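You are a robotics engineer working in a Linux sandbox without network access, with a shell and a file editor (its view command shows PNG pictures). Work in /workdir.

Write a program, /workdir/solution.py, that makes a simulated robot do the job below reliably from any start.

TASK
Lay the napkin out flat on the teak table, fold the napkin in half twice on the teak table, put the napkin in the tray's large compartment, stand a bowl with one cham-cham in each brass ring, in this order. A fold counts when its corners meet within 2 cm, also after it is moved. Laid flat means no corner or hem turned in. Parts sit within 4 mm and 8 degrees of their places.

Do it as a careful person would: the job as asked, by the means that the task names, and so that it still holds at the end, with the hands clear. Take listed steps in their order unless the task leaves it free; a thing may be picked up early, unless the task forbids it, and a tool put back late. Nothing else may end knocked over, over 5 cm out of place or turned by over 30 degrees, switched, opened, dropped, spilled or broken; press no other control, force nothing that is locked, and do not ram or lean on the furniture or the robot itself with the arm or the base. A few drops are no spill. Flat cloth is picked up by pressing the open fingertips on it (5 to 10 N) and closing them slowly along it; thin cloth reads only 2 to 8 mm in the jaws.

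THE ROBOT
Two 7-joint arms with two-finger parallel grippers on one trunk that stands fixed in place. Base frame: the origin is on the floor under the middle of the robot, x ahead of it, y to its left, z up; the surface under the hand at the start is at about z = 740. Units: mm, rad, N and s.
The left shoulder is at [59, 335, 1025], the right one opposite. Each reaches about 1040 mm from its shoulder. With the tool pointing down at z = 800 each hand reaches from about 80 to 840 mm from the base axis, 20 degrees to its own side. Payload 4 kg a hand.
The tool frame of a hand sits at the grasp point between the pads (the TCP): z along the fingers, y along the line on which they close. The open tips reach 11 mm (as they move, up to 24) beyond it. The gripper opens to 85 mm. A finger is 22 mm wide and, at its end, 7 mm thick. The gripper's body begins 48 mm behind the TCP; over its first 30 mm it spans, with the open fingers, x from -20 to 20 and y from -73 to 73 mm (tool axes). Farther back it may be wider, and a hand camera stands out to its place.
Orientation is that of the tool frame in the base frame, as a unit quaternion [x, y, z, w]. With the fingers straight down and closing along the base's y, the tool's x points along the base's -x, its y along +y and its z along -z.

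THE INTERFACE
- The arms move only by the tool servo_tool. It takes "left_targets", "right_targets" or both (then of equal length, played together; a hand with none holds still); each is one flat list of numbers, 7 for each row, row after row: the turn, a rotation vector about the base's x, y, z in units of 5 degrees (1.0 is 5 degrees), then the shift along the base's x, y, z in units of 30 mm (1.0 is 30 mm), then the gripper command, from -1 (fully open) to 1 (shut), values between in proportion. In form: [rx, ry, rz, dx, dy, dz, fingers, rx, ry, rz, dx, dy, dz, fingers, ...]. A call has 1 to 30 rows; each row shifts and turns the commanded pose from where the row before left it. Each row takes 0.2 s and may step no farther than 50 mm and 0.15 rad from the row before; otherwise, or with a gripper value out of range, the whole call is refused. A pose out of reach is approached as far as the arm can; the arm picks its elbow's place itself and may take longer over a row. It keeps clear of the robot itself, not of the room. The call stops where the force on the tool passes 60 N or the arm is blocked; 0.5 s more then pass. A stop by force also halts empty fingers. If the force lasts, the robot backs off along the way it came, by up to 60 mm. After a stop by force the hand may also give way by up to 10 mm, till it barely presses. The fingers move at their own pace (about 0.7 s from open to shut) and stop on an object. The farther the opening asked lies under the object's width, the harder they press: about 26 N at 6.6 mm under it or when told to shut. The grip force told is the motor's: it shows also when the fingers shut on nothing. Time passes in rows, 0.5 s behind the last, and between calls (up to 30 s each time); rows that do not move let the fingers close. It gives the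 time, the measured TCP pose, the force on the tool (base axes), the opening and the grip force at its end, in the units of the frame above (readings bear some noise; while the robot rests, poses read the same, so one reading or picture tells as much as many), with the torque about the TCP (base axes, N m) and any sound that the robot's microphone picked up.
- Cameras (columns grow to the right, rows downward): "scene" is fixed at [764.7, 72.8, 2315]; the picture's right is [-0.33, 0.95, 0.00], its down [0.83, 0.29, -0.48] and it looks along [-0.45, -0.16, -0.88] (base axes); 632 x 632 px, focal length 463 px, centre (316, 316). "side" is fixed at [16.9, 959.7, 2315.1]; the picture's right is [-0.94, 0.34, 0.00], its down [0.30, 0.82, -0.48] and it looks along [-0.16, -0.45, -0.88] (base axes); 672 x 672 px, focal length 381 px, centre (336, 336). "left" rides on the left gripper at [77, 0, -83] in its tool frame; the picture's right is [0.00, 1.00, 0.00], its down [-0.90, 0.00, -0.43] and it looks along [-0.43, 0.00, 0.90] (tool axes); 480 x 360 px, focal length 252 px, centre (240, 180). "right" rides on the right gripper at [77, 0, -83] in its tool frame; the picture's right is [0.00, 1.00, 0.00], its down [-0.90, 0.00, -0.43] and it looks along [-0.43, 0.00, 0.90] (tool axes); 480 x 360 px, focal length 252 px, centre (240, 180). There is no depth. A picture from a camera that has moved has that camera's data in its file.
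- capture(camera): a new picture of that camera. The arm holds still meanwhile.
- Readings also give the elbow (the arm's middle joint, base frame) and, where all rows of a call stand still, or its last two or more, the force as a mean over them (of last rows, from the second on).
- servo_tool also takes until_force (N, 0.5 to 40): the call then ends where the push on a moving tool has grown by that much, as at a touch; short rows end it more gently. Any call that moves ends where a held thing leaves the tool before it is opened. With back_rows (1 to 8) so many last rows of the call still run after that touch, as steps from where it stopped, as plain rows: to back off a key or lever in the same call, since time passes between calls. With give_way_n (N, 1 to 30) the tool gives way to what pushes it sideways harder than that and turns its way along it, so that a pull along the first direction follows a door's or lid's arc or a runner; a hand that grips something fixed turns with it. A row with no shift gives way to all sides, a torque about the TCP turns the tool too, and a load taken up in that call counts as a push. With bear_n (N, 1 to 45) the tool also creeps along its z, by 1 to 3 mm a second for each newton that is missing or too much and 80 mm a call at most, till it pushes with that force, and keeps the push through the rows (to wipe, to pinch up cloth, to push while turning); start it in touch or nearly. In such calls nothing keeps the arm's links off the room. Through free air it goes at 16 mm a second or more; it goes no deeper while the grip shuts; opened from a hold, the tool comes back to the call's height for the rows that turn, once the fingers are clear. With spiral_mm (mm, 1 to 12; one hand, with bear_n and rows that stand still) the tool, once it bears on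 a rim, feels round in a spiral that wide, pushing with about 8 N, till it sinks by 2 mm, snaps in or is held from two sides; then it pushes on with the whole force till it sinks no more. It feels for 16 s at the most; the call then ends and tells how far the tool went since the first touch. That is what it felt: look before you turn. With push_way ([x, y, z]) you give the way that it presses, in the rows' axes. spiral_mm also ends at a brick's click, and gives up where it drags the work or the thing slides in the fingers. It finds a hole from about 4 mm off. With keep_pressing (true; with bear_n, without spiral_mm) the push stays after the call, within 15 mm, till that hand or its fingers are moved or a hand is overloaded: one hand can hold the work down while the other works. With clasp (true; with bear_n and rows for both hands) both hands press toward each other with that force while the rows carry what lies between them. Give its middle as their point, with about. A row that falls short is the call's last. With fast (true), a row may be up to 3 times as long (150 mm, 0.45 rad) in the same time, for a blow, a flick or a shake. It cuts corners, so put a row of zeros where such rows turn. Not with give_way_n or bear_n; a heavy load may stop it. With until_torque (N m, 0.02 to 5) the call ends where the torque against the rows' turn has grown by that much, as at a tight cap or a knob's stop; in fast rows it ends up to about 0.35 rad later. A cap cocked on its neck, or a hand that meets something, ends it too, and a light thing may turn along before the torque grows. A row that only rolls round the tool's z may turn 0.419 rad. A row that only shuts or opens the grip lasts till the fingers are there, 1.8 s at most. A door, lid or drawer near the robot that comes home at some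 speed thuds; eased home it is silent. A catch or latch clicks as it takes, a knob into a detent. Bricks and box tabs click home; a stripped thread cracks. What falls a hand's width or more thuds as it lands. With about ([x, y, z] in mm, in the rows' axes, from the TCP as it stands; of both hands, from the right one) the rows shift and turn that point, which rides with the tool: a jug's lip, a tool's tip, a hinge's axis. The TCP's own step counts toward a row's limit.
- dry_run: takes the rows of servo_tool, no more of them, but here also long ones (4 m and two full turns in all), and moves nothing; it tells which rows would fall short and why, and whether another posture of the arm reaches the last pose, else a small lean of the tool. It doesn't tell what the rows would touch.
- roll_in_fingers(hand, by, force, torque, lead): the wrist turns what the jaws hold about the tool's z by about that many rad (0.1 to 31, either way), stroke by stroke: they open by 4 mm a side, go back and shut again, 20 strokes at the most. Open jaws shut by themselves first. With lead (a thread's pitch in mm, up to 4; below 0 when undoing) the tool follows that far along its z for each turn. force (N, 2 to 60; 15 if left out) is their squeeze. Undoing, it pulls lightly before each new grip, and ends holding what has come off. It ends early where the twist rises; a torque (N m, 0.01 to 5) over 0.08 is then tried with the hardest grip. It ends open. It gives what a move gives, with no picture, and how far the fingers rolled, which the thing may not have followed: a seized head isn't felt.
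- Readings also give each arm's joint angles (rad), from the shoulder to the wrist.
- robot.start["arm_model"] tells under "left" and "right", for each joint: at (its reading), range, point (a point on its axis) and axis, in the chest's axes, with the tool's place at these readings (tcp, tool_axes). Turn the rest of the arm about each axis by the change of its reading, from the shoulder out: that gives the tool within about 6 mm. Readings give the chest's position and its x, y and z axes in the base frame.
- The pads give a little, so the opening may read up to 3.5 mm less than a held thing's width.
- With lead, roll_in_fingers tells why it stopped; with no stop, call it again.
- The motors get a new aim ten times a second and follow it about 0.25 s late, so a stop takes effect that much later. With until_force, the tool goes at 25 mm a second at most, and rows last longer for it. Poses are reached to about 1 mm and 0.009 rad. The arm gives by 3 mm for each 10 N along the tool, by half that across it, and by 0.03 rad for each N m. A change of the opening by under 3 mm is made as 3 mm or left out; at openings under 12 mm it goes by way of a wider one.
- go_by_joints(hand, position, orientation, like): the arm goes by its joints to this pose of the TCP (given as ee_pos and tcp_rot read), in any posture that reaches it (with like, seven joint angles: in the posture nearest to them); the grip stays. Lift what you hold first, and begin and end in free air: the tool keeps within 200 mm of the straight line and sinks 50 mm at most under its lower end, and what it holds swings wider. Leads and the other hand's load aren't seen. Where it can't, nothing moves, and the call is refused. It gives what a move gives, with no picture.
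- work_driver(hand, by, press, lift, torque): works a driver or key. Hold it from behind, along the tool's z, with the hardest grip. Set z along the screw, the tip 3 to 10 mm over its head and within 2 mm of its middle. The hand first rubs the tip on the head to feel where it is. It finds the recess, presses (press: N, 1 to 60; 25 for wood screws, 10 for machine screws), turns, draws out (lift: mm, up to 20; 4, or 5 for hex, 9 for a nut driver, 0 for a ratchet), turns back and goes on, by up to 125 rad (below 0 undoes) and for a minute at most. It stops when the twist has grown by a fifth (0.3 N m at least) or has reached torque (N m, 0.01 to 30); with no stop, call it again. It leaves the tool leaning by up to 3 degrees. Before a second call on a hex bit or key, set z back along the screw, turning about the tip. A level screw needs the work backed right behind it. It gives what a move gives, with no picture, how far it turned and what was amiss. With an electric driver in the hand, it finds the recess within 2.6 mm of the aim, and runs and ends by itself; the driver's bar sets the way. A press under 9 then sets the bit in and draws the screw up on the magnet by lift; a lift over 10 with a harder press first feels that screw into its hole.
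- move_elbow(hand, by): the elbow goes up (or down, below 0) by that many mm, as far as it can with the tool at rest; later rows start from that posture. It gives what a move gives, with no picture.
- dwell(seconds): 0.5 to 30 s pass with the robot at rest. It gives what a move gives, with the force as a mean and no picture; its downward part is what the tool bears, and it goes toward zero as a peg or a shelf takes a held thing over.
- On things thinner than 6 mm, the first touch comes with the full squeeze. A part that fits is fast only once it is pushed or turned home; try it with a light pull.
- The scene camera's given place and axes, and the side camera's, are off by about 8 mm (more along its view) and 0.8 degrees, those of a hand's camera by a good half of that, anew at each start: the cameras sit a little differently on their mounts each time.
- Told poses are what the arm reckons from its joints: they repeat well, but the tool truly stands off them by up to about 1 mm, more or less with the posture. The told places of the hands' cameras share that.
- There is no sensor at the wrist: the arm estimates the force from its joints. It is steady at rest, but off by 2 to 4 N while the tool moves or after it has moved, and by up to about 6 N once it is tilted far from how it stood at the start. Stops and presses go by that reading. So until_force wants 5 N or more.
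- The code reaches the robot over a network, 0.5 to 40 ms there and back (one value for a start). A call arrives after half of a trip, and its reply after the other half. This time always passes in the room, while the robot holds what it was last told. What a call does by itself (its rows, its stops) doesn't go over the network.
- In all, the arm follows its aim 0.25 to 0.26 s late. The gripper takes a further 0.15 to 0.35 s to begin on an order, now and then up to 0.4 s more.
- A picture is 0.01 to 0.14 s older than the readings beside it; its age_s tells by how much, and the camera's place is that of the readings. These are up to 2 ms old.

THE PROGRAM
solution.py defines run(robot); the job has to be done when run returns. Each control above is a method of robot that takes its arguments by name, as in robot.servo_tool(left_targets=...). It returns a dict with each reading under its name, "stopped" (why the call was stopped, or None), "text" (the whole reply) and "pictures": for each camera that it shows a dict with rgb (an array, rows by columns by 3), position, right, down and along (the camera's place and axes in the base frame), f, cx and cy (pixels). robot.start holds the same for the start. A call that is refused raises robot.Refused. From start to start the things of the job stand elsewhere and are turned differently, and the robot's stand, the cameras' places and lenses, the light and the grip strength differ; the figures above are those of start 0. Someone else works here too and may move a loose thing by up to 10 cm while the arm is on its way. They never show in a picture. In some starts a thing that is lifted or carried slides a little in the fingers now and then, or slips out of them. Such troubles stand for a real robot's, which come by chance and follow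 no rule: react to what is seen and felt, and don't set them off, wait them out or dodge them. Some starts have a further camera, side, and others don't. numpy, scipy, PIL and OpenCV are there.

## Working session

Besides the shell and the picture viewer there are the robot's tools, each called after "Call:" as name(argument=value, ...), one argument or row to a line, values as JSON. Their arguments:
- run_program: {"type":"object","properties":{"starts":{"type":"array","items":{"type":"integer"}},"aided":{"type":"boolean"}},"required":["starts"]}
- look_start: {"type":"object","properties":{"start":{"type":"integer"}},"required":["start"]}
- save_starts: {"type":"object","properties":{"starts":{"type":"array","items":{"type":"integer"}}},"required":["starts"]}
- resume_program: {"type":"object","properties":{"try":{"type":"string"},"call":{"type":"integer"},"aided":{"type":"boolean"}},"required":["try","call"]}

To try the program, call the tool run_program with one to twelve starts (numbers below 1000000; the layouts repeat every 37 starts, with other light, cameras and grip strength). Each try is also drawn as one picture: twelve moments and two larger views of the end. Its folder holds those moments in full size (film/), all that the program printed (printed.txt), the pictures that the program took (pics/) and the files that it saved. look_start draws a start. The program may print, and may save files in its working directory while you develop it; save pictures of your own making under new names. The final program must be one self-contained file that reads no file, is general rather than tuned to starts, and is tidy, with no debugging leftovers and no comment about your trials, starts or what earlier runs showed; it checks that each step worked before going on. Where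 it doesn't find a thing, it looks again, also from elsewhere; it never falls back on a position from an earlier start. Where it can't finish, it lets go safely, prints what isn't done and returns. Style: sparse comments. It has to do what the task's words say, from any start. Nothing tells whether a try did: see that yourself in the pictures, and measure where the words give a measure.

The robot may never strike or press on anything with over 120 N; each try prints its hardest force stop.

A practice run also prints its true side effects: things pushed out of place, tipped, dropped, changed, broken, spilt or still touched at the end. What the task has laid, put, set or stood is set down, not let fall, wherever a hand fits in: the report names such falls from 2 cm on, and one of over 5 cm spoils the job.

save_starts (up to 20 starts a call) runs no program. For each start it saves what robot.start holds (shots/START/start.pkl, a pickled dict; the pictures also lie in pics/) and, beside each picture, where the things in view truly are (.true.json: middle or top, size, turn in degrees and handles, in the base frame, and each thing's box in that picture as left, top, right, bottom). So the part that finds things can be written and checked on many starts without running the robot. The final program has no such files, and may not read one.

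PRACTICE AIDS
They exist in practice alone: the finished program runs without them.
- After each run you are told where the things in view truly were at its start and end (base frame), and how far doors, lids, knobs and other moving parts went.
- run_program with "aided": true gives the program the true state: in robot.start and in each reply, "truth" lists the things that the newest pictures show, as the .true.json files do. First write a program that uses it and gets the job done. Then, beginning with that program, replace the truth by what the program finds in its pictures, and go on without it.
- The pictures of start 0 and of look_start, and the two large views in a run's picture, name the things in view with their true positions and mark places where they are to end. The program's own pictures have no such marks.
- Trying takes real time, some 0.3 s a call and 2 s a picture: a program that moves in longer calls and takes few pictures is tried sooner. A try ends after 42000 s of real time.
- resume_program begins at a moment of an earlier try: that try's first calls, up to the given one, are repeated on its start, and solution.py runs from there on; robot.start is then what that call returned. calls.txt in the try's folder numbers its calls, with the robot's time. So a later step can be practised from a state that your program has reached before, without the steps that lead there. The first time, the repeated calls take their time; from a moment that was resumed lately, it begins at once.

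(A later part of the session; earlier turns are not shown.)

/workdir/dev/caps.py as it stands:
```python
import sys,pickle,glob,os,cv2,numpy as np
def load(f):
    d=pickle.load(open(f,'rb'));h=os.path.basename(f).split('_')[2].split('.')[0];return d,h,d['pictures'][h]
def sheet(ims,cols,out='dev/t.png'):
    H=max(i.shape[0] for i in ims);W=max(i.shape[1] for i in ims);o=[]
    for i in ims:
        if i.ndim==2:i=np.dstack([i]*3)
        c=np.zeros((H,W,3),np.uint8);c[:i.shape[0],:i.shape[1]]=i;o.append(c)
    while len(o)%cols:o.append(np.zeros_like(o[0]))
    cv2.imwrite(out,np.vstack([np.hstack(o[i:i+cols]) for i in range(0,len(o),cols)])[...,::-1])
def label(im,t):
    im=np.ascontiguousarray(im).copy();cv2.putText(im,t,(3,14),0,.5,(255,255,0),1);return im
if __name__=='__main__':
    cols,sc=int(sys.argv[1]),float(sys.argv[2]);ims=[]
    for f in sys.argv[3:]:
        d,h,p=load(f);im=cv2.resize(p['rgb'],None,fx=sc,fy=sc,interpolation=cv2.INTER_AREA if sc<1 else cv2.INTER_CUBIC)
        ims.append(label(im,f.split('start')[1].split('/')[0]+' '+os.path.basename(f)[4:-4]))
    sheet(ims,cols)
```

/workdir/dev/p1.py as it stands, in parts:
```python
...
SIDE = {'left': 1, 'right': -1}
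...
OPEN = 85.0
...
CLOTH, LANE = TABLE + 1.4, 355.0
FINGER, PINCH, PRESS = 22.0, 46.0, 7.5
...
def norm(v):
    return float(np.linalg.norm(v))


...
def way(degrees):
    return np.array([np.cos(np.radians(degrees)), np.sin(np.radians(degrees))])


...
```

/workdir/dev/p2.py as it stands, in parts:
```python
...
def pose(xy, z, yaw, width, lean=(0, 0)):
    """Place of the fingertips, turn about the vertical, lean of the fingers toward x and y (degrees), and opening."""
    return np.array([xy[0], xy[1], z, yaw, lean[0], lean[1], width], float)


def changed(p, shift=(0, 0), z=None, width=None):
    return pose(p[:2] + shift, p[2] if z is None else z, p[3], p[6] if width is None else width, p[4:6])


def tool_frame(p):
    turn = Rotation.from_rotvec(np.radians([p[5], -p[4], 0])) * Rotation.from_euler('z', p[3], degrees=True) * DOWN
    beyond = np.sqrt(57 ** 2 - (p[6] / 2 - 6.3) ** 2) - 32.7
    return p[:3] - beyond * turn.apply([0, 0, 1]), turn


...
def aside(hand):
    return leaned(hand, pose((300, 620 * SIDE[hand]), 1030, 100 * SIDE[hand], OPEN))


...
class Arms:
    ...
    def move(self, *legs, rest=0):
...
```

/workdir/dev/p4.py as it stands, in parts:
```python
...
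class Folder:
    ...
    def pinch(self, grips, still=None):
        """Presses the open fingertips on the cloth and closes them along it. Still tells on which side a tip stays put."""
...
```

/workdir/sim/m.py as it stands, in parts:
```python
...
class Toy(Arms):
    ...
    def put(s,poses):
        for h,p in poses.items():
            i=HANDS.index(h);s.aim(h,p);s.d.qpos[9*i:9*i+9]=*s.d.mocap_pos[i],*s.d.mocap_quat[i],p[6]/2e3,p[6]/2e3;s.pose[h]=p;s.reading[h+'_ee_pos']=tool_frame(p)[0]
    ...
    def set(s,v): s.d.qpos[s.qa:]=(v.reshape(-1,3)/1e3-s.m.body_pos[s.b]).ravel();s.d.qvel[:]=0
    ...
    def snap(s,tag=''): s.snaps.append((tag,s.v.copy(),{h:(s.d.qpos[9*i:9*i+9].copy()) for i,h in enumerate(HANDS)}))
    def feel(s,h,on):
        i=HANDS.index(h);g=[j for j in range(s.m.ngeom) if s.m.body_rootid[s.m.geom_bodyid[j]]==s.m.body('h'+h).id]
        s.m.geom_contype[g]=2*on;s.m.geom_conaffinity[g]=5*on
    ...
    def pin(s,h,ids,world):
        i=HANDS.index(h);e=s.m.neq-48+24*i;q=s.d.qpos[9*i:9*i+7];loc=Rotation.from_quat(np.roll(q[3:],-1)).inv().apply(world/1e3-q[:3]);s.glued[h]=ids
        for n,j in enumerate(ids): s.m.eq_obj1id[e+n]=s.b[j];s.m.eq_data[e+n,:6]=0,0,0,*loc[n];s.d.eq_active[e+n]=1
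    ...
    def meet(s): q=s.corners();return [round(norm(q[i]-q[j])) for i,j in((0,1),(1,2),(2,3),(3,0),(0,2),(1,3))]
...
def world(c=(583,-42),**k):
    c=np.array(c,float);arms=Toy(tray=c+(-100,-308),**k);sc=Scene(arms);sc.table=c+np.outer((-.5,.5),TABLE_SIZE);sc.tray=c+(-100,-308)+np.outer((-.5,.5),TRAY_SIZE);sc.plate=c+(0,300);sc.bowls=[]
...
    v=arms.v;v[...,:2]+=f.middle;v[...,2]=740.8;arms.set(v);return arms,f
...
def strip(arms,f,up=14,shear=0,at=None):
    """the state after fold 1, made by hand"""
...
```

```bash
cd /workdir
cat dev/f2.py; cat sim/m.py sim/w.py sim/e.py
```

```text
import sys,glob,pickle,cv2,numpy as np
sys.path.insert(0,'/workdir/dev')
from caps import sheet,label
# f2.py cols size what runs... : crops round the napkin after the step named what (regex)
import re
cols,size,what=int(sys.argv[1]),int(sys.argv[2]),sys.argv[3];ims=[]
for r in sorted(sum([glob.glob(a) for a in sys.argv[4:]],[])):
    for f in sorted(glob.glob(r+'/cloth_*.pkl')):
        d=pickle.load(open(f,'rb'))
        if not re.search(what,d['after']): continue
        im=d['rgb'].astype('f');im=np.ascontiguousarray((255*np.clip(im/np.percentile(im,99),0,1)**.9).astype('u1'))
        lo,hi=d['outline'].min(0),d['outline'].max(0);c=(lo+hi)/2-d['origin'];h=max(135,(hi-lo).max()/2+12);k=size/(2*h)
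        im=cv2.warpAffine(im,np.array([[k,0,size/2-k*c[1]],[0,k,size/2-k*c[0]]]),(size,size),flags=cv2.INTER_CUBIC)
        px=lambda p:tuple(int(round(v)) for v in ((np.array(p[:2])-d['origin']-c)*k+size/2)[::-1])
        m=''
        if d['truth']:
            q=np.array(d['truth'][0]['own_corners'])
            for i,p in enumerate(q): cv2.circle(im,px(p),3,[(255,0,0),(0,200,0),(0,0,255),(255,0,255)][i],-1)
            m=' %d'%max(np.linalg.norm(a-b) for a in q for b in q)
        ims.append(label(im,f.split('/')[1].replace('_start','/')+' '+d['after'][-12:]+m))
sheet(ims,cols)
# my own toy model of napkin + two grippers, driven by the same Folder code
import os;os.environ['OMP_NUM_THREADS']='1';os.environ['OPENBLAS_NUM_THREADS']='1'
import sys,time,pickle,mujoco,warnings;warnings.simplefilter("ignore");mujoco.set_mju_user_warning(lambda s:None)
for p in ('p1','p2','p3','p4'): exec(open(f'/workdir/dev/{p}.py').read())
np.set_printoptions(precision=1,suppress=True,linewidth=200)
N=17;CORN=[(N-1,0),(N-1,N-1),(0,N-1),(0,0)]
def xml(young=1.3e5,mass=.02,mu=.8,table=.5,dt=.001,tray=(0,0),its=100,flip=1,rad=.0007,damp=.0001,solver='CG',hard=.97,**k):
    g=''.join(f'''<body name="m{h}" mocap="true" pos="0 {s} 1"/><body name="h{h}" pos="0 {s} 1" gravcomp="1"><freejoint/><inertial pos="0 0 0" mass="1" diaginertia=".01 .01 .01"/>'''+
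      ''.join(f'''<body gravcomp="1"><joint name="j{h}{k}" type="slide" axis="0 {sg} 0" damping="60" armature=".3" range="0 .05"/><geom type="box" size=".011 .0035 .022" pos="0 {sg*.0035} -.022" mass=".05" friction="1.2" contype="2" conaffinity="5" solref=".004 1" solimp="{hard} {hard} .001" priority="1"/></body>''' for k,sg in((0,1),(1,-1)))+'</body>' for h,s in SIDE.items())
    tx,ty=np.array(tray)/1e3
    t=''.join(f'<geom type="box" pos="{tx+x} {ty+y} {.74+z/2}" size="{a} {b} {z/2}" friction="{table}" contype="1" conaffinity="0"/>' for x,y,a,b,z in((0,0,.155,.105,.004),(0,.103,.155,.002,.018),(0,-.103,.155,.002,.018),(.153,0,.002,.105,.018),(-.052,0,.002,.105,.018)))
    pts=''.join(f'<body name="v{i*N+j}" pos="{(i-8)*.0194} {(j-8)*.0194} 0"><joint type="slide" axis="1 0 0"/><joint type="slide" axis="0 1 0"/><joint type="slide" axis="0 0 1"/><geom size="{rad}" mass="{mass/N/N}" friction=".01" contype="0" conaffinity="1"/></body>' for i in range(N) for j in range(N));el=[]
    for i in range(N-1):
        for j in range(N-1):
            a,b,c,d=i*N+j,(i+1)*N+j,(i+1)*N+j+1,i*N+j+1
            el+=[a,b,d,b,c,d] if flip else [a,b,c,a,c,d]
    patches='';E=np.array(el).reshape(16,16,6);P=k.get('patch',4)
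    for i in range(0,16,P):
        for j in range(0,16,P):
            u,inv=np.unique(E[i:i+P,j:j+P],return_inverse=True)
            patches+=f"""<flex name="p{i}_{j}" dim="2" body="{' '.join(f'v{x}' for x in u)}" vertex="{'0 0 0 '*len(u)}" element="{' '.join(map(str,inv.ravel()))}" radius="{rad}"><contact contype="4" conaffinity="6" selfcollide="auto" internal="false" friction="{mu}" solref=".006 1" solimp=".9 .95 .001" condim="3"/></flex>"""
    return f'''<mujoco><size memory="200M"/><option timestep="{dt}" solver="{solver}" iterations="{its}" tolerance="1e-6" jacobian="sparse" integrator="Euler" cone="{k.get('cone','pyramidal')}" impratio="{k.get('imp',1)}"/>
<default><geom solref=".004 1" solimp="{hard} {hard} .001"/></default><worldbody><geom type="plane" size="2 2 .1" pos="0 0 .74" friction="{table}" contype="1" conaffinity="0"/>{t}{g}
{pts}</worldbody><deformable><flex name="c" dim="2" body="{' '.join(f'v{i}' for i in range(N*N))}" vertex="{'0 0 0 '*N*N}" element="{' '.join(map(str,el))}" radius="{rad}">
<elasticity young="{young}" poisson="0" thickness=".001" elastic2d="bend" damping="{damp}"/>
<contact contype="0" conaffinity="0" selfcollide="none" internal="false"/></flex>{patches}</deformable>
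<equality><flex flex="c" solref=".004 1" solimp="{k.get('soft',.95)} .99 .001"/>{''.join(f'<weld body1="m{h}" body2="h{h}" solref=".035 1" solimp=".2 .2 .001"/><joint joint1="j{h}0" joint2="j{h}1" solref=".005 1"/>' for h in HANDS)}{''.join(f'<connect body1="v{i}" body2="h{h}" anchor="0 0 0" active="false" solref=".004 1" solimp=".99 .99 .001"/>' for h in HANDS for i in range(24))}</equality>
<actuator>{''.join(f'<position joint="j{h}{k}" kp="8000" forcerange="-30 30" forcelimited="true"/>' for h in HANDS for k in(0,1))}</actuator></mujoco>'''
class Toy(Arms):
    def __init__(s,**k):
        s.m=mujoco.MjModel.from_xml_string(xml(**k));s.d=mujoco.MjData(s.m);s.pose={h:aside(h) for h in HANDS};s.drift={};s.wall=9999;s.snaps=[];s.shut=k.get('shut',3.5);s.glued={};s.T=.2
        s.reading={h+'_joint angles':[0]*7 for h in HANDS};s.b=s.m.flex_vertbodyid[:N*N];s.qa=s.m.jnt_qposadr[s.m.body_jntadr[s.b]][0];s.m.dof_damping[16:]=k.get('air',2e-4)
        s.put(s.pose)
    def aim(s,h,p):
        i=HANDS.index(h);s.d.mocap_pos[i]=p[:3]/1e3;s.d.mocap_quat[i]=np.roll(tool_frame(p)[1].as_quat(),1);s.d.ctrl[2*i:2*i+2]=max(p[6],s.shut)/2e3
    def put(s,poses):
        for h,p in poses.items():
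            i=HANDS.index(h);s.aim(h,p);s.d.qpos[9*i:9*i+9]=*s.d.mocap_pos[i],*s.d.mocap_quat[i],p[6]/2e3,p[6]/2e3;s.pose[h]=p;s.reading[h+'_ee_pos']=tool_frame(p)[0]
    def travel(s,t): s.put({h:t.get(h,aside(h)) for h in HANDS})
    @property
    def v(s): return 1e3*(s.d.qpos[s.qa:].reshape(-1,3)+s.m.body_pos[s.b]).reshape(N,N,3)
    def set(s,v): s.d.qpos[s.qa:]=(v.reshape(-1,3)/1e3-s.m.body_pos[s.b]).ravel();s.d.qvel[:]=0
    def width(s,h): i=HANDS.index(h);return max(1.01,1e3*s.d.qpos[9*i+7:9*i+9].sum())
    def force(s,h):
        i=HANDS.index(h);return s.d.efc_force[s.d.efc_type==0][7*i:7*i+3]*1.0 if 0 else (s.d.qpos[9*i:9*i+3]-s.d.mocap_pos[i])*3300
    def wait(s,t): mujoco.mj_step(s.m,s.d,int(t/s.m.opt.timestep))
    def snap(s,tag=''): s.snaps.append((tag,s.v.copy(),{h:(s.d.qpos[9*i:9*i+9].copy()) for i,h in enumerate(HANDS)}))
    def feel(s,h,on):
        i=HANDS.index(h);g=[j for j in range(s.m.ngeom) if s.m.body_rootid[s.m.geom_bodyid[j]]==s.m.body('h'+h).id]
        s.m.geom_contype[g]=2*on;s.m.geom_conaffinity[g]=5*on
    def glue(s,h,width):
        e=s.m.neq-48+24*HANDS.index(h)
        if width>.5 and h in s.glued: s.d.eq_active[e:e+24]=0;s.glued.pop(h)
        if width>11: s.feel(h,1)
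    def pin(s,h,ids,world):
        i=HANDS.index(h);e=s.m.neq-48+24*i;q=s.d.qpos[9*i:9*i+7];loc=Rotation.from_quat(np.roll(q[3:],-1)).inv().apply(world/1e3-q[:3]);s.glued[h]=ids
        for n,j in enumerate(ids): s.m.eq_obj1id[e+n]=s.b[j];s.m.eq_data[e+n,:6]=0,0,0,*loc[n];s.d.eq_active[e+n]=1
    def ideal(s,grips,still=None,top=()):
        s.put(grips);v=s.v.reshape(-1,3).copy();plan={}
        for h,g in grips.items():
            s.feel(h,0);a,c=way(g[3]),way(g[3]+90);x,y=(v[:,:2]-g[:2])@a,(v[:,:2]-g[:2])@c;band=abs(x)<17
            y0=y[band][np.argmin(abs(y[band]))];ids=np.flatnonzero(band&(abs(y-y0)<27));k=np.round((y[ids]-y0)/19.4)
            lay=np.array([sum((abs(x[ids]-x[j])<9.7)&(k==kj)&(v[ids,2]<v[j,2])) for j,kj in zip(ids,k)])
            if h in top: ids,k,lay=ids[lay>0],k[lay>0],lay[lay>0]*0
            plan[h]=ids,k,lay,g[:2]+np.outer(x[ids],a),c,y0,(still[h]*g[6]/2 if still else np.zeros(2))
            if os.environ.get('V'): print(h,[divmod(int(j),N) for j in ids],lay)
        for t in np.linspace(0,1,60):
            for h,(ids,k,lay,base,c,y0,sh) in plan.items():
                s.aim(h,changed(grips[h],t*sh,width=(1-t)*grips[h][6]));half=(1-t)*19.4+t*(.8+1.6*lay)
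                w=np.c_[base+np.outer(k*half+(1-t)*y0,c)+t*sh,740.8+1.5*lay+(k==0)*np.sqrt(19.4**2-((1-t)*19.4+t*1.5)**2)]
                u=min(1,5*t);s.pin(h,ids,u*w+(1-u)*v[ids])
            s.wait(.02)
        s.pose.update({h:changed(g,plan[h][-1],width=0) for h,g in grips.items()});s.snap('shut');s.move(raised(dict((h,s.pose[h]) for h in grips),22,step=9))
    def play(s,path):
        k=10
        for a,b in zip(path,path[1:]):
            for j in range(k):
                for h in b: s.aim(h,a[h]+(b[h]-a[h])*(j+1)/k)
                s.wait(s.T/k+1e-9)
            s.snap()
            for h in b: s.glue(h,b[h][6])
        s.wait(.2);s.pose.update(path[-1]);s.reading.update({h+'_ee_pos':tool_frame(p)[0] for h,p in path[-1].items()})
    def corners(s): return np.array([s.v[c] for c in CORN])
    def meet(s): q=s.corners();return [round(norm(q[i]-q[j])) for i,j in((0,1),(1,2),(2,3),(3,0),(0,2),(1,3))]
class Seen:
    def __init__(s,arms):
        v=arms.v.reshape(-1,3);s.centre=v[:,:2].mean(0);m=np.zeros((1400,1400),'u1')
        for e in arms.m.flex_elem.reshape(-1,3)[:512]: cv2.fillPoly(m,[np.round(v[e,:2]+(0,700)).astype('i')[:,::-1].copy()],1)
        s.mask=m>0;s.plan=type('P',(),dict(origin=np.array([0,-700.]),scale=1));s.outline=Cloth.trace(s);s.area=m.sum()
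    quadrangle=Cloth.quadrangle
def world(c=(583,-42),**k):
    c=np.array(c,float);arms=Toy(tray=c+(-100,-308),**k);sc=Scene(arms);sc.table=c+np.outer((-.5,.5),TABLE_SIZE);sc.tray=c+(-100,-308)+np.outer((-.5,.5),TRAY_SIZE);sc.plate=c+(0,300);sc.bowls=[]
    f=Folder(sc,None);f.centred=lambda h,g:g;f.pinch=arms.ideal
    v=arms.v;v[...,:2]+=f.middle;v[...,2]=740.8;arms.set(v);return arms,f
def draw(arms,snaps,views=((0,90),(-35,25)),size=230,name='/workdir/dev/t%s.png'%os.environ.get('O',''),cols=8,half=150):
    el=arms.m.flex_elem.reshape(-1,3)[:512];ims=[];ij=np.mgrid[:N,:N].reshape(2,-1).T[el].mean(1)
    col=np.array([(235,90,80),(90,200,90),(100,130,245),(230,120,230)])[np.select([(ij[:,0]>8)&(ij[:,1]<8),ij[:,0]>8,ij[:,1]>8],[0,1,2],3)]
    for tag,v,hands in snaps:
        v=v.reshape(-1,3);c=(v.max(0)+v.min(0))/2;colm=[]
        for az,elv in views:
            d=np.array([*(np.cos(np.radians(elv))*way(az)),-np.sin(np.radians(elv))]);r=np.array([*way(az-90),0]);u=np.cross(r,d);k=size/2/half
            px=lambda p:np.round(16*(np.stack([(p-c)@r,-(p-c)@u],-1)*k+size/2)).astype('i')
            im=np.full((size,size,3),50,'u1')
            for t in np.arange(-200,201,50):
                for a,b in(((t,-200),(t,200)),((-200,t),(200,t))): cv2.line(im,*map(tuple,px(np.array([[*(c[:2]+a),740],[*(c[:2]+b),740]]))),(75,75,75),1,cv2.LINE_AA,4)
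            zb=np.full((size,size),1e9);P=px(v)/16;dep=v@d;n=np.cross(v[el[:,1]]-v[el[:,0]],v[el[:,2]]-v[el[:,0]]);n/=np.linalg.norm(n,axis=1)[:,None]+1e-9
            for e,cc,nn in zip(el,col,n):
                p=P[e];lo=np.maximum(np.floor(p.min(0)).astype(int),0);hi=np.minimum(np.ceil(p.max(0)).astype(int)+1,size);M=np.c_[p,np.ones(3)]
                if (hi<=lo).any() or abs(np.linalg.det(M))<1e-3: continue
                X,Y=np.meshgrid(np.arange(lo[0],hi[0]),np.arange(lo[1],hi[1]));w=np.dstack([X,Y,np.ones(X.shape)])@np.linalg.inv(M);z=w@dep[e];sl=(slice(lo[1],hi[1]),slice(lo[0],hi[0]))
                ok=(w>-.02).all(-1)&(z<zb[sl]);zb[sl][ok]=z[ok];im[sl][ok]=(cc*(.45+.55*abs(nn@unit(d+.6*r-.6*u)))*(1-.25*(w.min(-1)<.05))[...,None])[ok]
            for q in hands.values():
                R=Rotation.from_quat(np.roll(q[3:7],-1))
                for sg in(1,-1): cv2.polylines(im,[px(q[:3]*1e3+R.apply([(x,sg*(q[7]*1e3+3),z) for x,z in((-11,-44),(-11,0),(11,0),(11,-44))]))],0,(255,255,0),1,cv2.LINE_AA,4)
            colm.append(im)
        im=np.vstack(colm);cv2.putText(im,tag,(3,13),0,.42,(255,255,255),1);ims.append(im)
    ims+=[ims[0]*0]*(-len(ims)%cols);cv2.imwrite(name,np.vstack([np.hstack(ims[i:i+cols]) for i in range(0,len(ims),cols)])[...,::-1])
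def some(snaps,n,a=0): return [(f'{i} '+snaps[i][0],)+snaps[i][1:] for i in np.linspace(a,len(snaps)-1,n).round().astype(int)]
def strip(arms,f,up=14,shear=0,at=None):
    """the state after fold 1, made by hand"""
    v=arms.v;x0=f.front+25 if at is None else at
    for i in range(N):
        k=abs(i-8);top=i>8
        v[i,:,0]=x0+(0 if k==0 else np.sqrt(19.4**2-(up-(3 if top else 0))**2)+(k-1)*19.4)
        v[i,:,2]=740.75+(up if k==0 else 1.6*top+1.4*(top and k==1));v[i,:,1]-=shear*k/8*top
    arms.set(v);arms.wait(.6)
def one(pitch=42,roll=0,turn=0,unpitch=0,inset=24,hanging=None,brush=80,shear=6,ahead=-90,stay=0,lean=22,low=13):
    strip(arms,f,shear=shear);nr,fr,fl,nl=Seen(arms).quadrangle();o=way(0);h='right';Y=150
    v=arms.v;v[...,1]+=Y;arms.set(v);spot=arms.v[8,8,:2]+inset*o
    g=pose(spot,CLOTH+4,-180,PINCH,lean*o);f.pinch({h:g});n=way(ahead)
    H=hanging or 150+40*min(1,pitch/35);a=way(ahead+turn)
    def at(xy,z,r=0,up=0,w=0): return {h:pose(xy,CLOTH+z+4,-180,w,(lean-pitch+up*unpitch)*o-r*roll*n)}
    xy=spot+60*o;arms.move(dict(at(xy,H+28),step=20),{'rows':4});end=xy+(.85*H+15+brush)*a
    curve=((0.85,H-20,0),(0.62,.72*H,.3),(0.42,.54*H,.55),(0.26,.33*H,.8),(0.15,.15*H,1))
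    arms.move(at(xy,H+14),*(dict(at(end-(l*H+15)*a,z,r,r),step=22) for l,z,r in curve),dict(at(end-15*a,low,1,1),step=14),dict(at(end,low,1,1),step=9));arms.snap('laid')
    arms.move(dict(at(end+12*a,low,1,1,24),rows=2),{},dict(at(end+43*a,low+1,1,1,24),step=12),at(end+43*a,60,1,1,24))
# e.py 'func(args)' ... : runs each in the toy (2 at a time); W= world args; draws V snapshots of each
exec(open('/workdir/sim/m.py').read());exec(open('/workdir/sim/w.py').read())
import multiprocessing as mp
def job(e):
    global arms,f
    e,_,w=e.partition('|');k=eval(f'dict({w})');t=time.time();arms,f=world(**k);exec(e,globals());arms.wait(.2);arms.snap()
    print(e,w,'->',max(arms.meet()),arms.meet(),'top',int(arms.v[...,2].max()),f'{time.time()-t:.0f}s',flush=True)
    return e+' '+w,arms.snaps
if __name__=='__main__':
    with mp.Pool(2,maxtasksperchild=1) as P: R=P.map(job,sys.argv[1:],1)
    pickle.dump(R,open('/workdir/sim/last%s.pkl'%os.environ.get('O',''),'wb'))
    arms,f=world();draw(arms,[(e[e.find('(')+1:][:34],)+s[-1][1:] for e,s in R],views=((180,90),),half=135,cols=min(8,len(R)))
```

```bash
cd /workdir; cat > dev/rt.py <<'E'
import sys,glob,pickle,numpy as np,cv2,re
np.set_printoptions(precision=0,suppress=True,linewidth=200)
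for r in sorted(sum([glob.glob(g) for g in sys.argv[1:]],[])):
    for f in sorted(glob.glob(r+'/cloth_*.pkl')):
        d=pickle.load(open(f,'rb'))
        if not d['truth']: continue
        K=np.array(d['truth'][0]['own_corners']); o=d['outline']
        mx=max(np.linalg.norm(a-b) for a in K for b in K)
        if re.search('first',d['after']):
            print(r[5:],d['after'][:11],'d01',K[0]-K[1],'d32',K[3]-K[2],'d03',K[0]-K[3],'d12',K[1]-K[2]) if 0 else None
            pr=sorted([(np.linalg.norm(K[i]-K[j]),i,j) for i in range(4) for j in range(i)])[:2]
            print(r[5:],'first',*[f'{i}-{j} {K[i]-K[j]}' for _,i,j in pr])
        if re.search('second|stow|squ',d['after']):
            m=K.mean(0)[:2]; C=o[np.argmax(np.linalg.norm(o-m,axis=1))]; u=(m-C)/np.linalg.norm(m-C); v=np.array([-u[1],u[0]])
            od=np.argsort(K[:,2])
            print(r[5:],d['after'][:14],'max %.0f'%mx,'order',od,'rad',(K[od,:2]-C)@u,'tan',(K[od,:2]-m)@v,'z',K[od,2]-740)
E
python3 dev/rt.py 'runs/058*'
```

```text
058_start557 first 2-1 [ 8. -3.  0.] 3-0 [15. -3.  0.]
058_start557 fold_second max 44 order [0 1 2 3] rad [202. 201. 183. 208.] tan [ 20.  18. -14. -24.] z [1. 1. 1. 1.]
058_start557 stow max 50 order [3 2 1 0] rad [212. 206. 210. 210.] tan [-37.  13.  12.  12.] z [5. 6. 7. 8.]
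058_start558 first 3-0 [-5.  1.  0.] 2-1 [-2.  8. -1.]
058_start558 fold_second max 39 order [0 2 3 1] rad [206. 218. 211. 203.] tan [-23.  14.   7.   3.] z [1. 1. 1. 3.]
058_start562 first 3-0 [-5.  6.  0.] 2-1 [-4. 13. -1.]
058_start562 fold_second max 41 order [0 2 3 1] rad [206. 222. 210. 208.] tan [-12.  14.  19. -22.] z [1. 1. 1. 3.]
058_start564 first 1-0 [2. 6. 3.] 3-2 [-5. -5. -4.]
058_start564 fold_second max 24 order [0 1 3 2] rad [208. 193. 206. 216.] tan [ 3. -2.  8. -9.] z [1. 1. 3. 5.]
058_start564 stow max 39 order [0 1 3 2] rad [212. 200. 210. 212.] tan [  9.   4.  13. -26.] z [ 5.  5.  6. 10.]
058_start566 first 3-0 [-8.  5. -1.] 2-1 [-3. 10. -2.]
058_start566 fold_second max 29 order [0 2 3 1] rad [203. 224. 205. 215.] tan [-14.   6.   8.  -1.] z [1. 1. 1. 5.]
058_start566 stow max 32 order [0 3 1 2] rad [206. 207. 208. 223.] tan [ -9.  13. -14.  11.] z [ 5.  6. 10. 22.]
058_start567 first 3-2 [-7. -7.  0.] 1-0 [ 4. 11.  0.]
058_start567 fold_second max 24 order [0 1 2 3] rad [208. 195. 215. 204.] tan [ 4. -6. -9. 12.] z [1. 1. 1. 1.]
058_start567 stow max 23 order [2 1 0 3] rad [216. 203. 209. 201.] tan [-9.  3. -1.  8.] z [ 6.  7.  9. 10.]
058_start580 first 1-0 [-3. -4.  0.] 3-2 [8. 4. 3.]
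058_start580 fold_second max 31 order [3 2 1 0] rad [192. 209. 213. 211.] tan [-14.   9.   9.  -5.] z [1. 1. 2. 2.]
058_start580 stow max 42 order [0 2 3 1] rad [213. 217. 215. 220.] tan [-30.  12.   8.  11.] z [5. 5. 5. 6.]
058_start582 first 3-0 [-3.  9.  0.] 2-1 [-5. 12. -1.]
058_start582 fold_second max 66 order [0 2 3 1] rad [195. 222. 158. 213.] tan [  3.   0.  10. -13.] z [1. 1. 2. 3.]
058_start582 stow max 64 order [0 2 1 3] rad [201. 226. 207. 164.] tan [  4.   5. -26.  17.] z [5. 5. 6. 6.]
058_start584 first 2-1 [-2.  7. -2.] 3-0 [-4.  7.  0.]
058_start584 fold_second max 16 order [0 2 3 1] rad [205. 216. 205. 211.] tan [-6.  5.  3. -3.] z [1. 1. 1. 5.]
058_start584 stow max 9 order [0 3 2 1] rad [214. 212. 221. 216.] tan [-3.  3.  2. -2.] z [5. 5. 6. 9.]
058_start585 first 2-1 [-1.  9. -2.] 3-0 [-10.   2.   0.]
058_start585 fold_second max 22 order [0 2 3 1] rad [206. 216. 205. 210.] tan [-6.  1. 13. -8.] z [1. 1. 1. 4.]
058_start585 stow max 19 order [0 2 3 1] rad [216. 223. 213. 216.] tan [-5. -1. 12. -6.] z [ 5.  5.  5. 10.]
```

```bash
cd /workdir; cat >> sim/w.py <<'E'
def hang(pitch=42,inset=24,shear=6,lean=22,H=215):
    strip(arms,f,shear=shear);o=way(0);h='right'
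    v=arms.v;v[...,1]+=150;arms.set(v);spot=arms.v[8,8,:2]+inset*o
    f.pinch({h:pose(spot,CLOTH+4,-180,PINCH,lean*o)})
    top=pose(spot+60*o,CLOTH+H,-180,0,(lean-pitch)*o);arms.move({h:top,'step':20},{'rows':6});arms.snap('hang')
    return top
def rep(top):
    v=arms.v-top[:3];print('  ridge top',v[16,8],v[14,8],'bot',v[0,8],v[2,8],'M',v[8,0],v[8,16],'K',*[v[c] for c in CORN],flush=True)
E
python3 sim/e.py 'rep(hang())|flip=1' 'rep(hang())|flip=0' 'rep(hang(pitch=30))|flip=1' 'rep(hang(pitch=55))|flip=1' 2>&1 | tail -12; cat sim/v.py
cat > sim/vv.py <<'E'
# vv.py tag az,el ... : the snapshot with that tag of each job in last.pkl
exec(open('/workdir/sim/m.py').read())
R=pickle.load(open('/workdir/sim/last%s.pkl'%os.environ.get('I',''),'rb'));arms,f=world();S=[]
for e,s in R:
    for t in sys.argv[1].split(','): S+=[(t+' '+e[e.find('(')+1:][:26],)+x[1:] for x in s if x[0]==t][-1:] if t!='end' else [('end',)+s[-1][1:]]
draw(arms,S,views=[eval(a) for a in sys.argv[2:]],cols=min(8,len(S)),size=int(os.environ.get('Z',200)),half=140)
E
python3 sim/vv.py hang 90,0 180,0 180,90
```

```text
  ridge top [103.9   1.3 -80.6] [ 77.    0.1 -52.7] bot [101.6  -1.4 -84.5] [ 75.2  -0.9 -56. ] M [-83.4 -60.9 -95.5] [-103.4   15.8  -95.6] K [   9.    -6.5 -191.5] [  16.7   10.9 -189.9] [   2.5    6.4 -193.3] [  -1.     3.7 -192.5]
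  ridge top [103.8  -1.7 -80.6] [ 76.9  -0.4 -52.6] bot [101.5   1.  -84.5] [ 75.2   0.6 -56. ] M [-103.5  -15.7  -95.6] [-83.4  60.7 -95.6] K [  16.7  -10.8 -189.8] [   9.1    6.7 -191.4] [  -0.9   -3.6 -192.5] [   2.5   -6.4 -193.2]
rep(hang()) flip=0 -> 19 [19, 15, 5, 14, 14, 19] top 983 39s
rep(hang()) flip=1 -> 19 [19, 14, 5, 15, 19, 15] top 983 40s
  ridge top [118.04560571  -2.5476731  -58.13356127] [ 85.89747316  -0.92315956 -36.4051285 ] bot [116.18367495   0.34091779 -63.07351874] [ 84.68396157  -0.08671725 -40.34352454] M [ -84.84464586  -12.45764519 -112.95539582] [ -81.52789374   40.02048247 -108.98569324] K [  50.56287425  -13.06390874 -183.32939379] [  43.27123476    9.9179046  -186.63591499] [  34.68726202   -4.19870379 -189.24502749] [  35.6425089    -8.04441211 -189.71672322]
  ridge top [  83.26713084   -0.60711171 -101.40978017] [ 63.46950368   0.2525443  -68.03838026] bot [  80.68139068   -0.86801263 -104.33223482] [ 6.13144774e+01 -3.72491359e-02 -7.06990011e+01] M [-119.47448566  -18.75643121  -73.41138674] [-61.94227562  84.9080889  -85.9960014 ] K [ -21.30267421   -7.75318814 -189.26225011] [ -27.0220247     2.54320566 -189.0754713 ] [ -38.81204858   -0.52164927 -188.58261712] [ -32.25491958   -3.95061962 -190.1532815 ]
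rep(hang(pitch=30)) flip=1 -> 24 [24, 16, 4, 17, 19, 19] top 981 42s
rep(hang(pitch=55)) flip=1 -> 19 [12, 12, 8, 12, 19, 8] top 984 42s
# v.py idx,idx n from az,el ... : film of the last experiments
exec(open('/workdir/sim/m.py').read());R=pickle.load(open('/workdir/sim/last%s.pkl'%os.environ.get('I',''),'rb'));arms,f=world();out=[]
for i in sys.argv[1].split(','): s=R[int(i)][1];out+=some(s,int(sys.argv[2]),int(sys.argv[3]))
draw(arms,out,views=[eval(a) for a in sys.argv[4:]],half=float(os.environ.get('H',130)),cols=8)
```

View /workdir/dev/t.png

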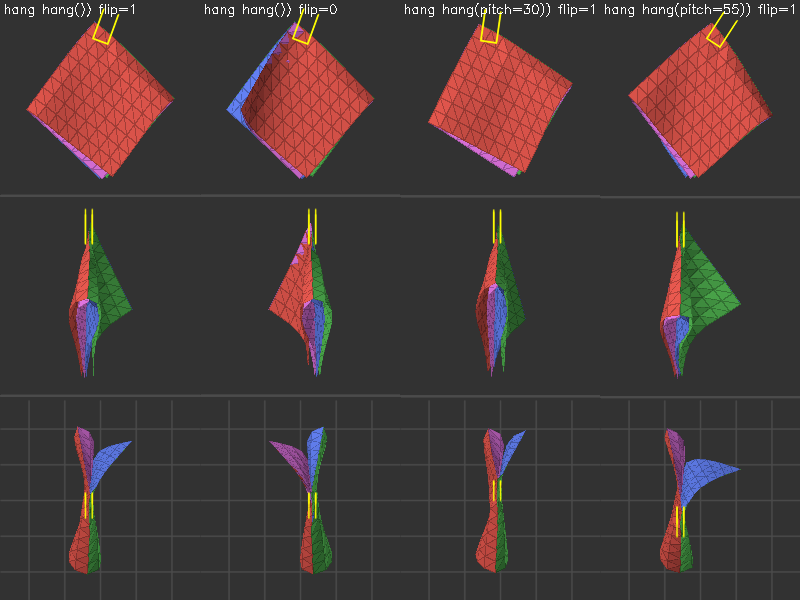

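```bash
cd /workdir; cat >> sim/w.py <<'E'
def frame(p): return p[:3],tool_frame(p)[1]
def two(pitch=30,inset=24,shear=6,lean=22,H=205,along=108,deep=26,flean=-10,droop=0,brush=90,hanging=140,low=13,side=0,roll=0,tip=30,pull=0):
    top=hang(pitch,inset,shear,lean,H);o=way(0);c,s=np.cos(np.radians(pitch+droop)),np.sin(np.radians(pitch+droop))
    r,u=np.array([c,0,-s]),np.array([s,0,c])
    tip0=top[:3]+along*r+(19-deep)*u+(0,side,0);far=pose(tip0,tip0[2],180,OPEN,(flean-pitch-droop)*o);fz=tool_frame(far)[1].apply([0,0,1])
    up=far.copy();up[:3]-=70*fz;arms.put({'left':up});arms.feel('left',1)
    arms.move({'left':far,'step':25});arms.snap('open');arms.move({'left':changed(far,width=6.5),'rows':6},{});arms.snap('grip')
    v=arms.v.reshape(-1,3);loc=tool_frame(far)[1].inv().apply(v-far[:3]);ids=np.flatnonzero((abs(loc[:,0])<17)&(abs(loc[:,1])<8)&(loc[:,2]<8)&(loc[:,2]>-44))[:24]
    if os.environ.get('V'): print([(divmod(int(j),N),loc[j].round().tolist()) for j in ids])
    arms.pin('left',ids,v[ids]);arms.feel('left',0);arms.pose['left']=changed(far,width=0)
    n=way(-90)
    def at(xy,z,a=0,w=0,rr=0):
        c,s=np.cos(np.radians(a)),np.sin(np.radians(a));t=np.array([*xy,CLOTH+z+4]);q=t+(along+pull*(a==0))*np.array([c,0,-s])+(19-deep)*np.array([s,0,c])
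        return {'right':pose(t,t[2],-180,w,(lean+droop-a)*o-rr*roll*n),'left':pose(q,max(q[2],CLOTH+4),180,w,(flean-a)*o-rr*roll*n)}
    xy=top[:2];arms.move(*(at(xy,H-4,a) for a in np.linspace(pitch+droop,0,5)[1:]),{'rows':3});arms.snap('level')
    L=hanging;end=xy+(.85*L+15+brush)*n
    curve=((0.85,L-20,0),(0.62,.72*L,.3),(0.42,.54*L,.55),(0.26,.33*L,.8),(0.15,.15*L,1))
    arms.move(at(xy,L+14),*(dict(at(end-(l*L+15)*n,z,rr=k),step=22) for l,z,k in curve),dict(at(end-15*n,low,rr=1),step=14),dict(at(end,low,rr=1),step=9));arms.snap('laid')
    print('  laid',arms.meet())
    arms.move(dict(at(end+12*n,low,0,24,1),rows=2),{},dict(at(end+(12+tip)*n,low+1,0,24,1),step=12),at(end+(12+tip)*n,60,0,24,1))
E
V=1 python3 sim/e.py 'two()|flip=1' 'two()|flip=0' 2>&1 | tail -12|cut -c1-600; Z=170 python3 sim/vv.py open,grip,level,end 90,0 180,0 180,90
```

```text
right [(6, 7), (6, 8), (6, 9), (7, 7), (7, 8), (7, 9), (9, 7), (9, 8), (9, 9), (10, 7), (10, 8), (10, 9)] [0 0 0 0 0 0 1 1 1 1 1 1]
[((1, 7), [4.0, 1.0, 5.0]), ((1, 8), [3.0, 1.0, -14.0]), ((1, 9), [5.0, -1.0, 5.0]), ((2, 7), [-15.0, 1.0, 7.0]), ((2, 8), [-17.0, 1.0, -12.0]), ((2, 9), [-15.0, -1.0, 7.0]), ((14, 7), [-16.0, 3.0, 0.0]), ((14, 9), [-16.0, -3.0, -1.0]), ((15, 7), [3.0, 3.0, -3.0]), ((15, 8), [-0.0, 3.0, -22.0]), ((15, 9), [3.0, -3.0, -4.0])]
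  laid [15, 2, 4, 14, 15, 5]
two() flip=0 -> 40 [31, 39, 2, 9, 8, 40] top 797 94s
right [(6, 7), (6, 8), (6, 9), (7, 7), (7, 8), (7, 9), (9, 7), (9, 8), (9, 9), (10, 7), (10, 8), (10, 9)] [0 0 0 0 0 0 1 1 1 1 1 1]
[((1, 7), [4.0, 1.0, 5.0]), ((1, 8), [3.0, -1.0, -14.0]), ((1, 9), [4.0, -1.0, 5.0]), ((2, 7), [-15.0, 1.0, 7.0]), ((2, 8), [-17.0, -1.0, -12.0]), ((2, 9), [-15.0, -1.0, 7.0]), ((14, 7), [-16.0, 3.0, -1.0]), ((14, 9), [-16.0, -3.0, 0.0]), ((15, 7), [3.0, 3.0, -4.0]), ((15, 8), [-0.0, -3.0, -22.0]), ((15, 9), [3.0, -3.0, -3.0])]
  laid [20, 1, 6, 22, 20, 6]
two() flip=1 -> 56 [40, 53, 5, 17, 13, 56] top 797 97s
```

View /workdir/dev/t.png

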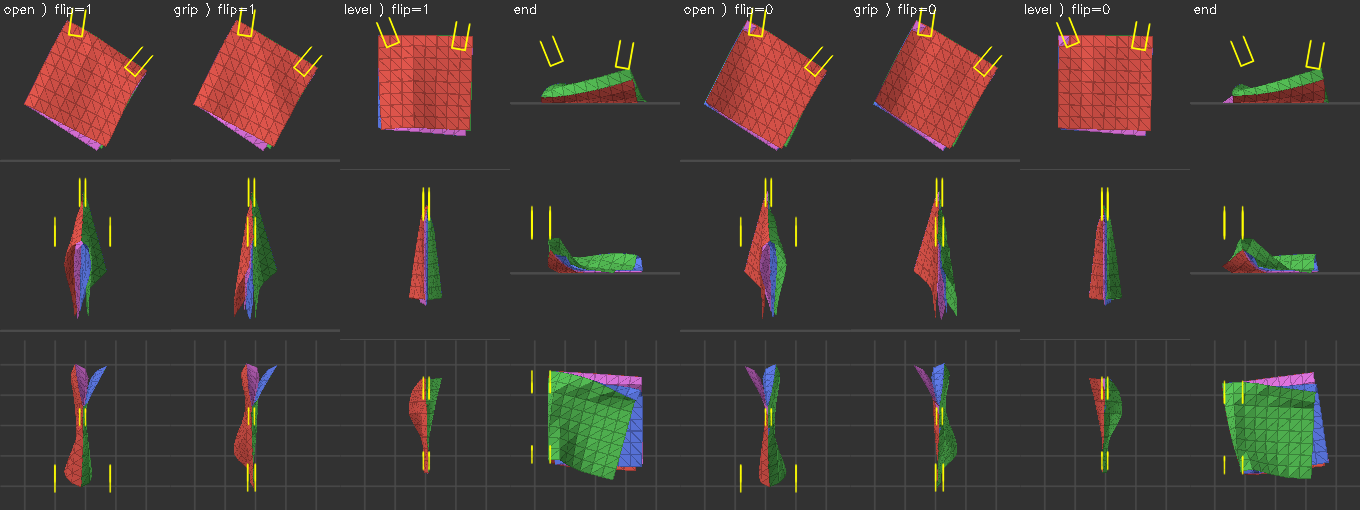

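```bash
cd /workdir; python3 - <<'E'
s=open('sim/m.py').read()
s=s.replace("if width>.5 and h in s.glued: s.d.eq_active[e:e+24]=0;s.glued.pop(h)\n        if width>11: s.feel(h,1)","if width>9 and h in s.glued: s.d.eq_active[e:e+24]=0;s.glued.pop(h);s.feel(h,1)")
open('sim/m.py','w').write(s)
s=open('sim/w.py').read()
s=s.replace("tip=30,pull=0):","tip=30,pull=0,adv=12):")
s=s.replace("arms.move({'left':far,'step':25});","pre=far.copy();pre[:3]-=adv*fz;arms.move({'left':pre,'step':25});arms.move({'left':changed(pre,width=45),'rows':2});")
s=s.replace("if os.environ.get('V'): print([(divmod(int(j),N),loc[j].round().tolist()) for j in ids])","print('  tips',loc[1*N+8],loc[15*N+8])")
open('sim/w.py','w').write(s)
s=open('sim/m.py').read()
s=s.replace("            if os.environ.get('V'): print(h,[divmod(int(j),N) for j in ids],lay)\n","")
open('sim/m.py','w').write(s)
E
python3 sim/e.py 'two(adv=12)|flip=1' 'two(adv=22)|flip=0' 'two(adv=22)|flip=1' 'two(adv=12,pitch=20)|flip=0' 2>&1 | tail -12|cut -c1-600; Z=170 python3 sim/vv.py laid,end 180,20 180,90
```

```text
  tips [ 3.4 -1.3 -6. ] [  1.8  -2.6 -13.4]
  laid [13, 6, 6, 18, 16, 11]
two(adv=22) flip=0 -> 18 [9, 12, 8, 12, 18, 10] top 802 86s
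  tips [ 3.2  0.6 -9.1] [  1.1   1.1 -17.1]
  laid [12, 3, 11, 22, 14, 14]
two(adv=12) flip=1 -> 48 [31, 42, 6, 17, 12, 48] top 772 92s
  tips [ 3.31754226  1.25979086 -6.15750637] [  1.67269793   2.56407199 -13.44960819]
  laid [60, 1, 8, 65, 59, 8]
two(adv=22) flip=1 -> 50 [34, 17, 1, 50, 50, 17] top 802 88s
  tips [ 3.20478832 -0.83709027 -4.72933286] [  1.86483146  -2.56248109 -13.048618  ]
  laid [5, 13, 7, 20, 15, 20]
two(adv=12,pitch=20) flip=0 -> 19 [4, 18, 5, 15, 19, 15] top 802 82s
```

View /workdir/dev/t.png

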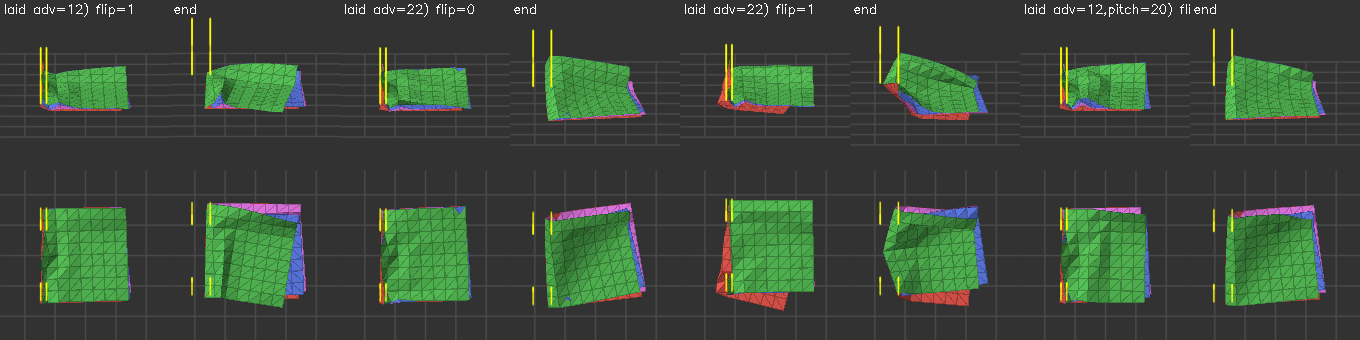

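```bash
cd /workdir
python3 - <<'E'
s=open('sim/m.py').read()
s=s.replace('<geom type="box" size=".011 .0035 .022" pos="0 {sg*.0035} -.022" mass=".05"','<geom type="mesh" mesh="f" pos="0 {sg*.0035} -.022" mass=".05"')
s=s.replace('<default><geom','<asset><mesh name="f" vertex="{" ".join(f"{x} {y} {z}" for x in(-.011,.011) for y in(-.0035,.0035) for z in(-.022,.022))}"/></asset><default><geom'.replace('{" ".join(f"{x} {y} {z}" for x in(-.011,.011) for y in(-.0035,.0035) for z in(-.022,.022))}',' '.join(f"{x} {y} {z}" for x in(-.011,.011) for y in(-.0035,.0035) for z in(-.022,.022))))
open('sim/m.py','w').write(s)
E
cat >> sim/w.py <<'E'
CURVE=((0.85,.85),(0.62,.72),(0.42,.54),(0.26,.33),(0.15,.15))
def laydown(at,xy,n,L,brush,low,tip=30,w=24):
    end=xy+(.85*L+15+brush)*n
    arms.move(at(xy,L+14),*(dict(at(end-(l*L+15)*n,z*L),step=22) for l,z in CURVE),dict(at(end-15*n,low),step=14),dict(at(end,low),step=9));arms.snap('laid')
    arms.laid=max(arms.meet())
    arms.move(dict(at(end+12*n,low,w),rows=2),{},dict(at(end+(12+tip)*n,low+1,w),step=12),at(end+(12+tip)*n,60,w))
def book(sl=135,sr=58,gap=14,dz=0,way_=1,brush=100,low=13,L=140,ahead=-90,tilt=0):
    v=arms.v;v[...,1]+=150;arms.set(v);C=arms.v[8,8,:2].copy()
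    f.pinch({'left':pose(C+(0,sl),CLOTH,270,PINCH),'right':pose(C-(0,sr),CLOTH,-90,PINCH)})
    def at(xy,z,w=0,k=1):
        a=90*k*way_;o={}
        for h,s_,y0 in(('left',sl,270),('right',sr,-90)):
            sg=SIDE[h];d=way(sg*(90-a));o[h]=pose(xy+(s_-.5*gap*k)*d+k*gap/2*np.array([0,sg]),CLOTH+z+dz*k*(sg*way(ahead)[1]<0),y0-sg*a,w)
        return o
    arms.move(dict(at(C,L+30,k=0),step=20),{'rows':2});arms.snap('hang')
    arms.move(*(dict(at(C,L+30,k=k),step=20) for k in np.linspace(0,1,7)[1:]),{'rows':3});arms.snap('level')
    laydown(at,C,way(ahead),L,brush,low)
def wings(pitch=30,inset=24,shear=6,lean=22,H=205,s=80,deep=22,off=15,brush=100,low=13,L=140,ahead=-90,skew=0,adv=0):
    top=hang(pitch,inset,shear,lean,H);o=way(0);c,sn=np.cos(np.radians(pitch)),np.sin(np.radians(pitch))
    r,u=np.array([c,0,-sn]),np.array([sn,0,c]);C=top[:3]-inset*r+19*u
    tip0=C-s*u+deep*r;far=pose(tip0,tip0[2],0,OPEN,(90-pitch-off)*o);fz=tool_frame(far)[1].apply([0,0,1])
    up=far.copy();up[:3]-=70*fz;arms.put({'left':up});arms.feel('left',1)
    arms.move({'left':far,'step':25});arms.snap('open');arms.move({'left':changed(far,width=6.5),'rows':7},{});arms.snap('grip')
    v=arms.v.reshape(-1,3);loc=tool_frame(far)[1].inv().apply(v-far[:3]);ids=np.flatnonzero((abs(loc[:,0])<19)&(abs(loc[:,1])<8)&(loc[:,2]<10)&(loc[:,2]>-44))[:24]
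    print('  tips',*[(divmod(int(j),N),loc[j].round().astype(int).tolist()) for j in ids if j//N==8])
    arms.pin('left',ids,v[ids]);arms.feel('left',0);arms.pose['left']=changed(far,width=0)
    arms.move({'right':changed(top,width=40),'rows':2},{'right':changed(top,(30,0),top[2]+70,40)});arms.put({'right':aside('right')})
    def at(xy,z,w=0): return {'left':pose(xy,CLOTH+z+4,0,w,(skew-off)*o)}
    arms.move(dict(at(tip0[:2],L+45),step=15),{'rows':4});arms.snap('level')
    laydown(at,tip0[:2],way(ahead),L,brush,low)
E
sed -i "s/print(e,w,'->',max(arms.meet())/print(e,w,'laid',getattr(arms,'laid',''),'->',max(arms.meet())/" sim/e.py
python3 sim/e.py 'book()|flip=1' 'book()|flip=0' 'wings()|flip=1' 'wings()|flip=0' 2>&1 | tail -12|cut -c1-300; Z=170 python3 sim/vv.py level,end 90,0 180,10 180,90
```

```text
book() flip=0 laid 121 -> 177 [167, 54, 126, 32, 119, 177] top 786 39s
book() flip=1 laid 130 -> 136 [85, 5, 136, 50, 90, 131] top 826 42s
  tips ((8, 4), [8, -2, -20]) ((8, 5), [-11, -3, -25]) ((8, 11), [-12, 2, -26]) ((8, 12), [6, 2, -21])
wings() flip=1 laid 34 -> 5 [5, 1, 3, 2, 4, 4] top 778 96s
  tips ((8, 4), [6, -2, -21]) ((8, 5), [-12, -2, -26]) ((8, 11), [-11, 3, -25]) ((8, 12), [8, 2, -20])
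wings() flip=0 laid 49 -> 44 [44, 6, 27, 43, 42, 31] top 761 94s
```

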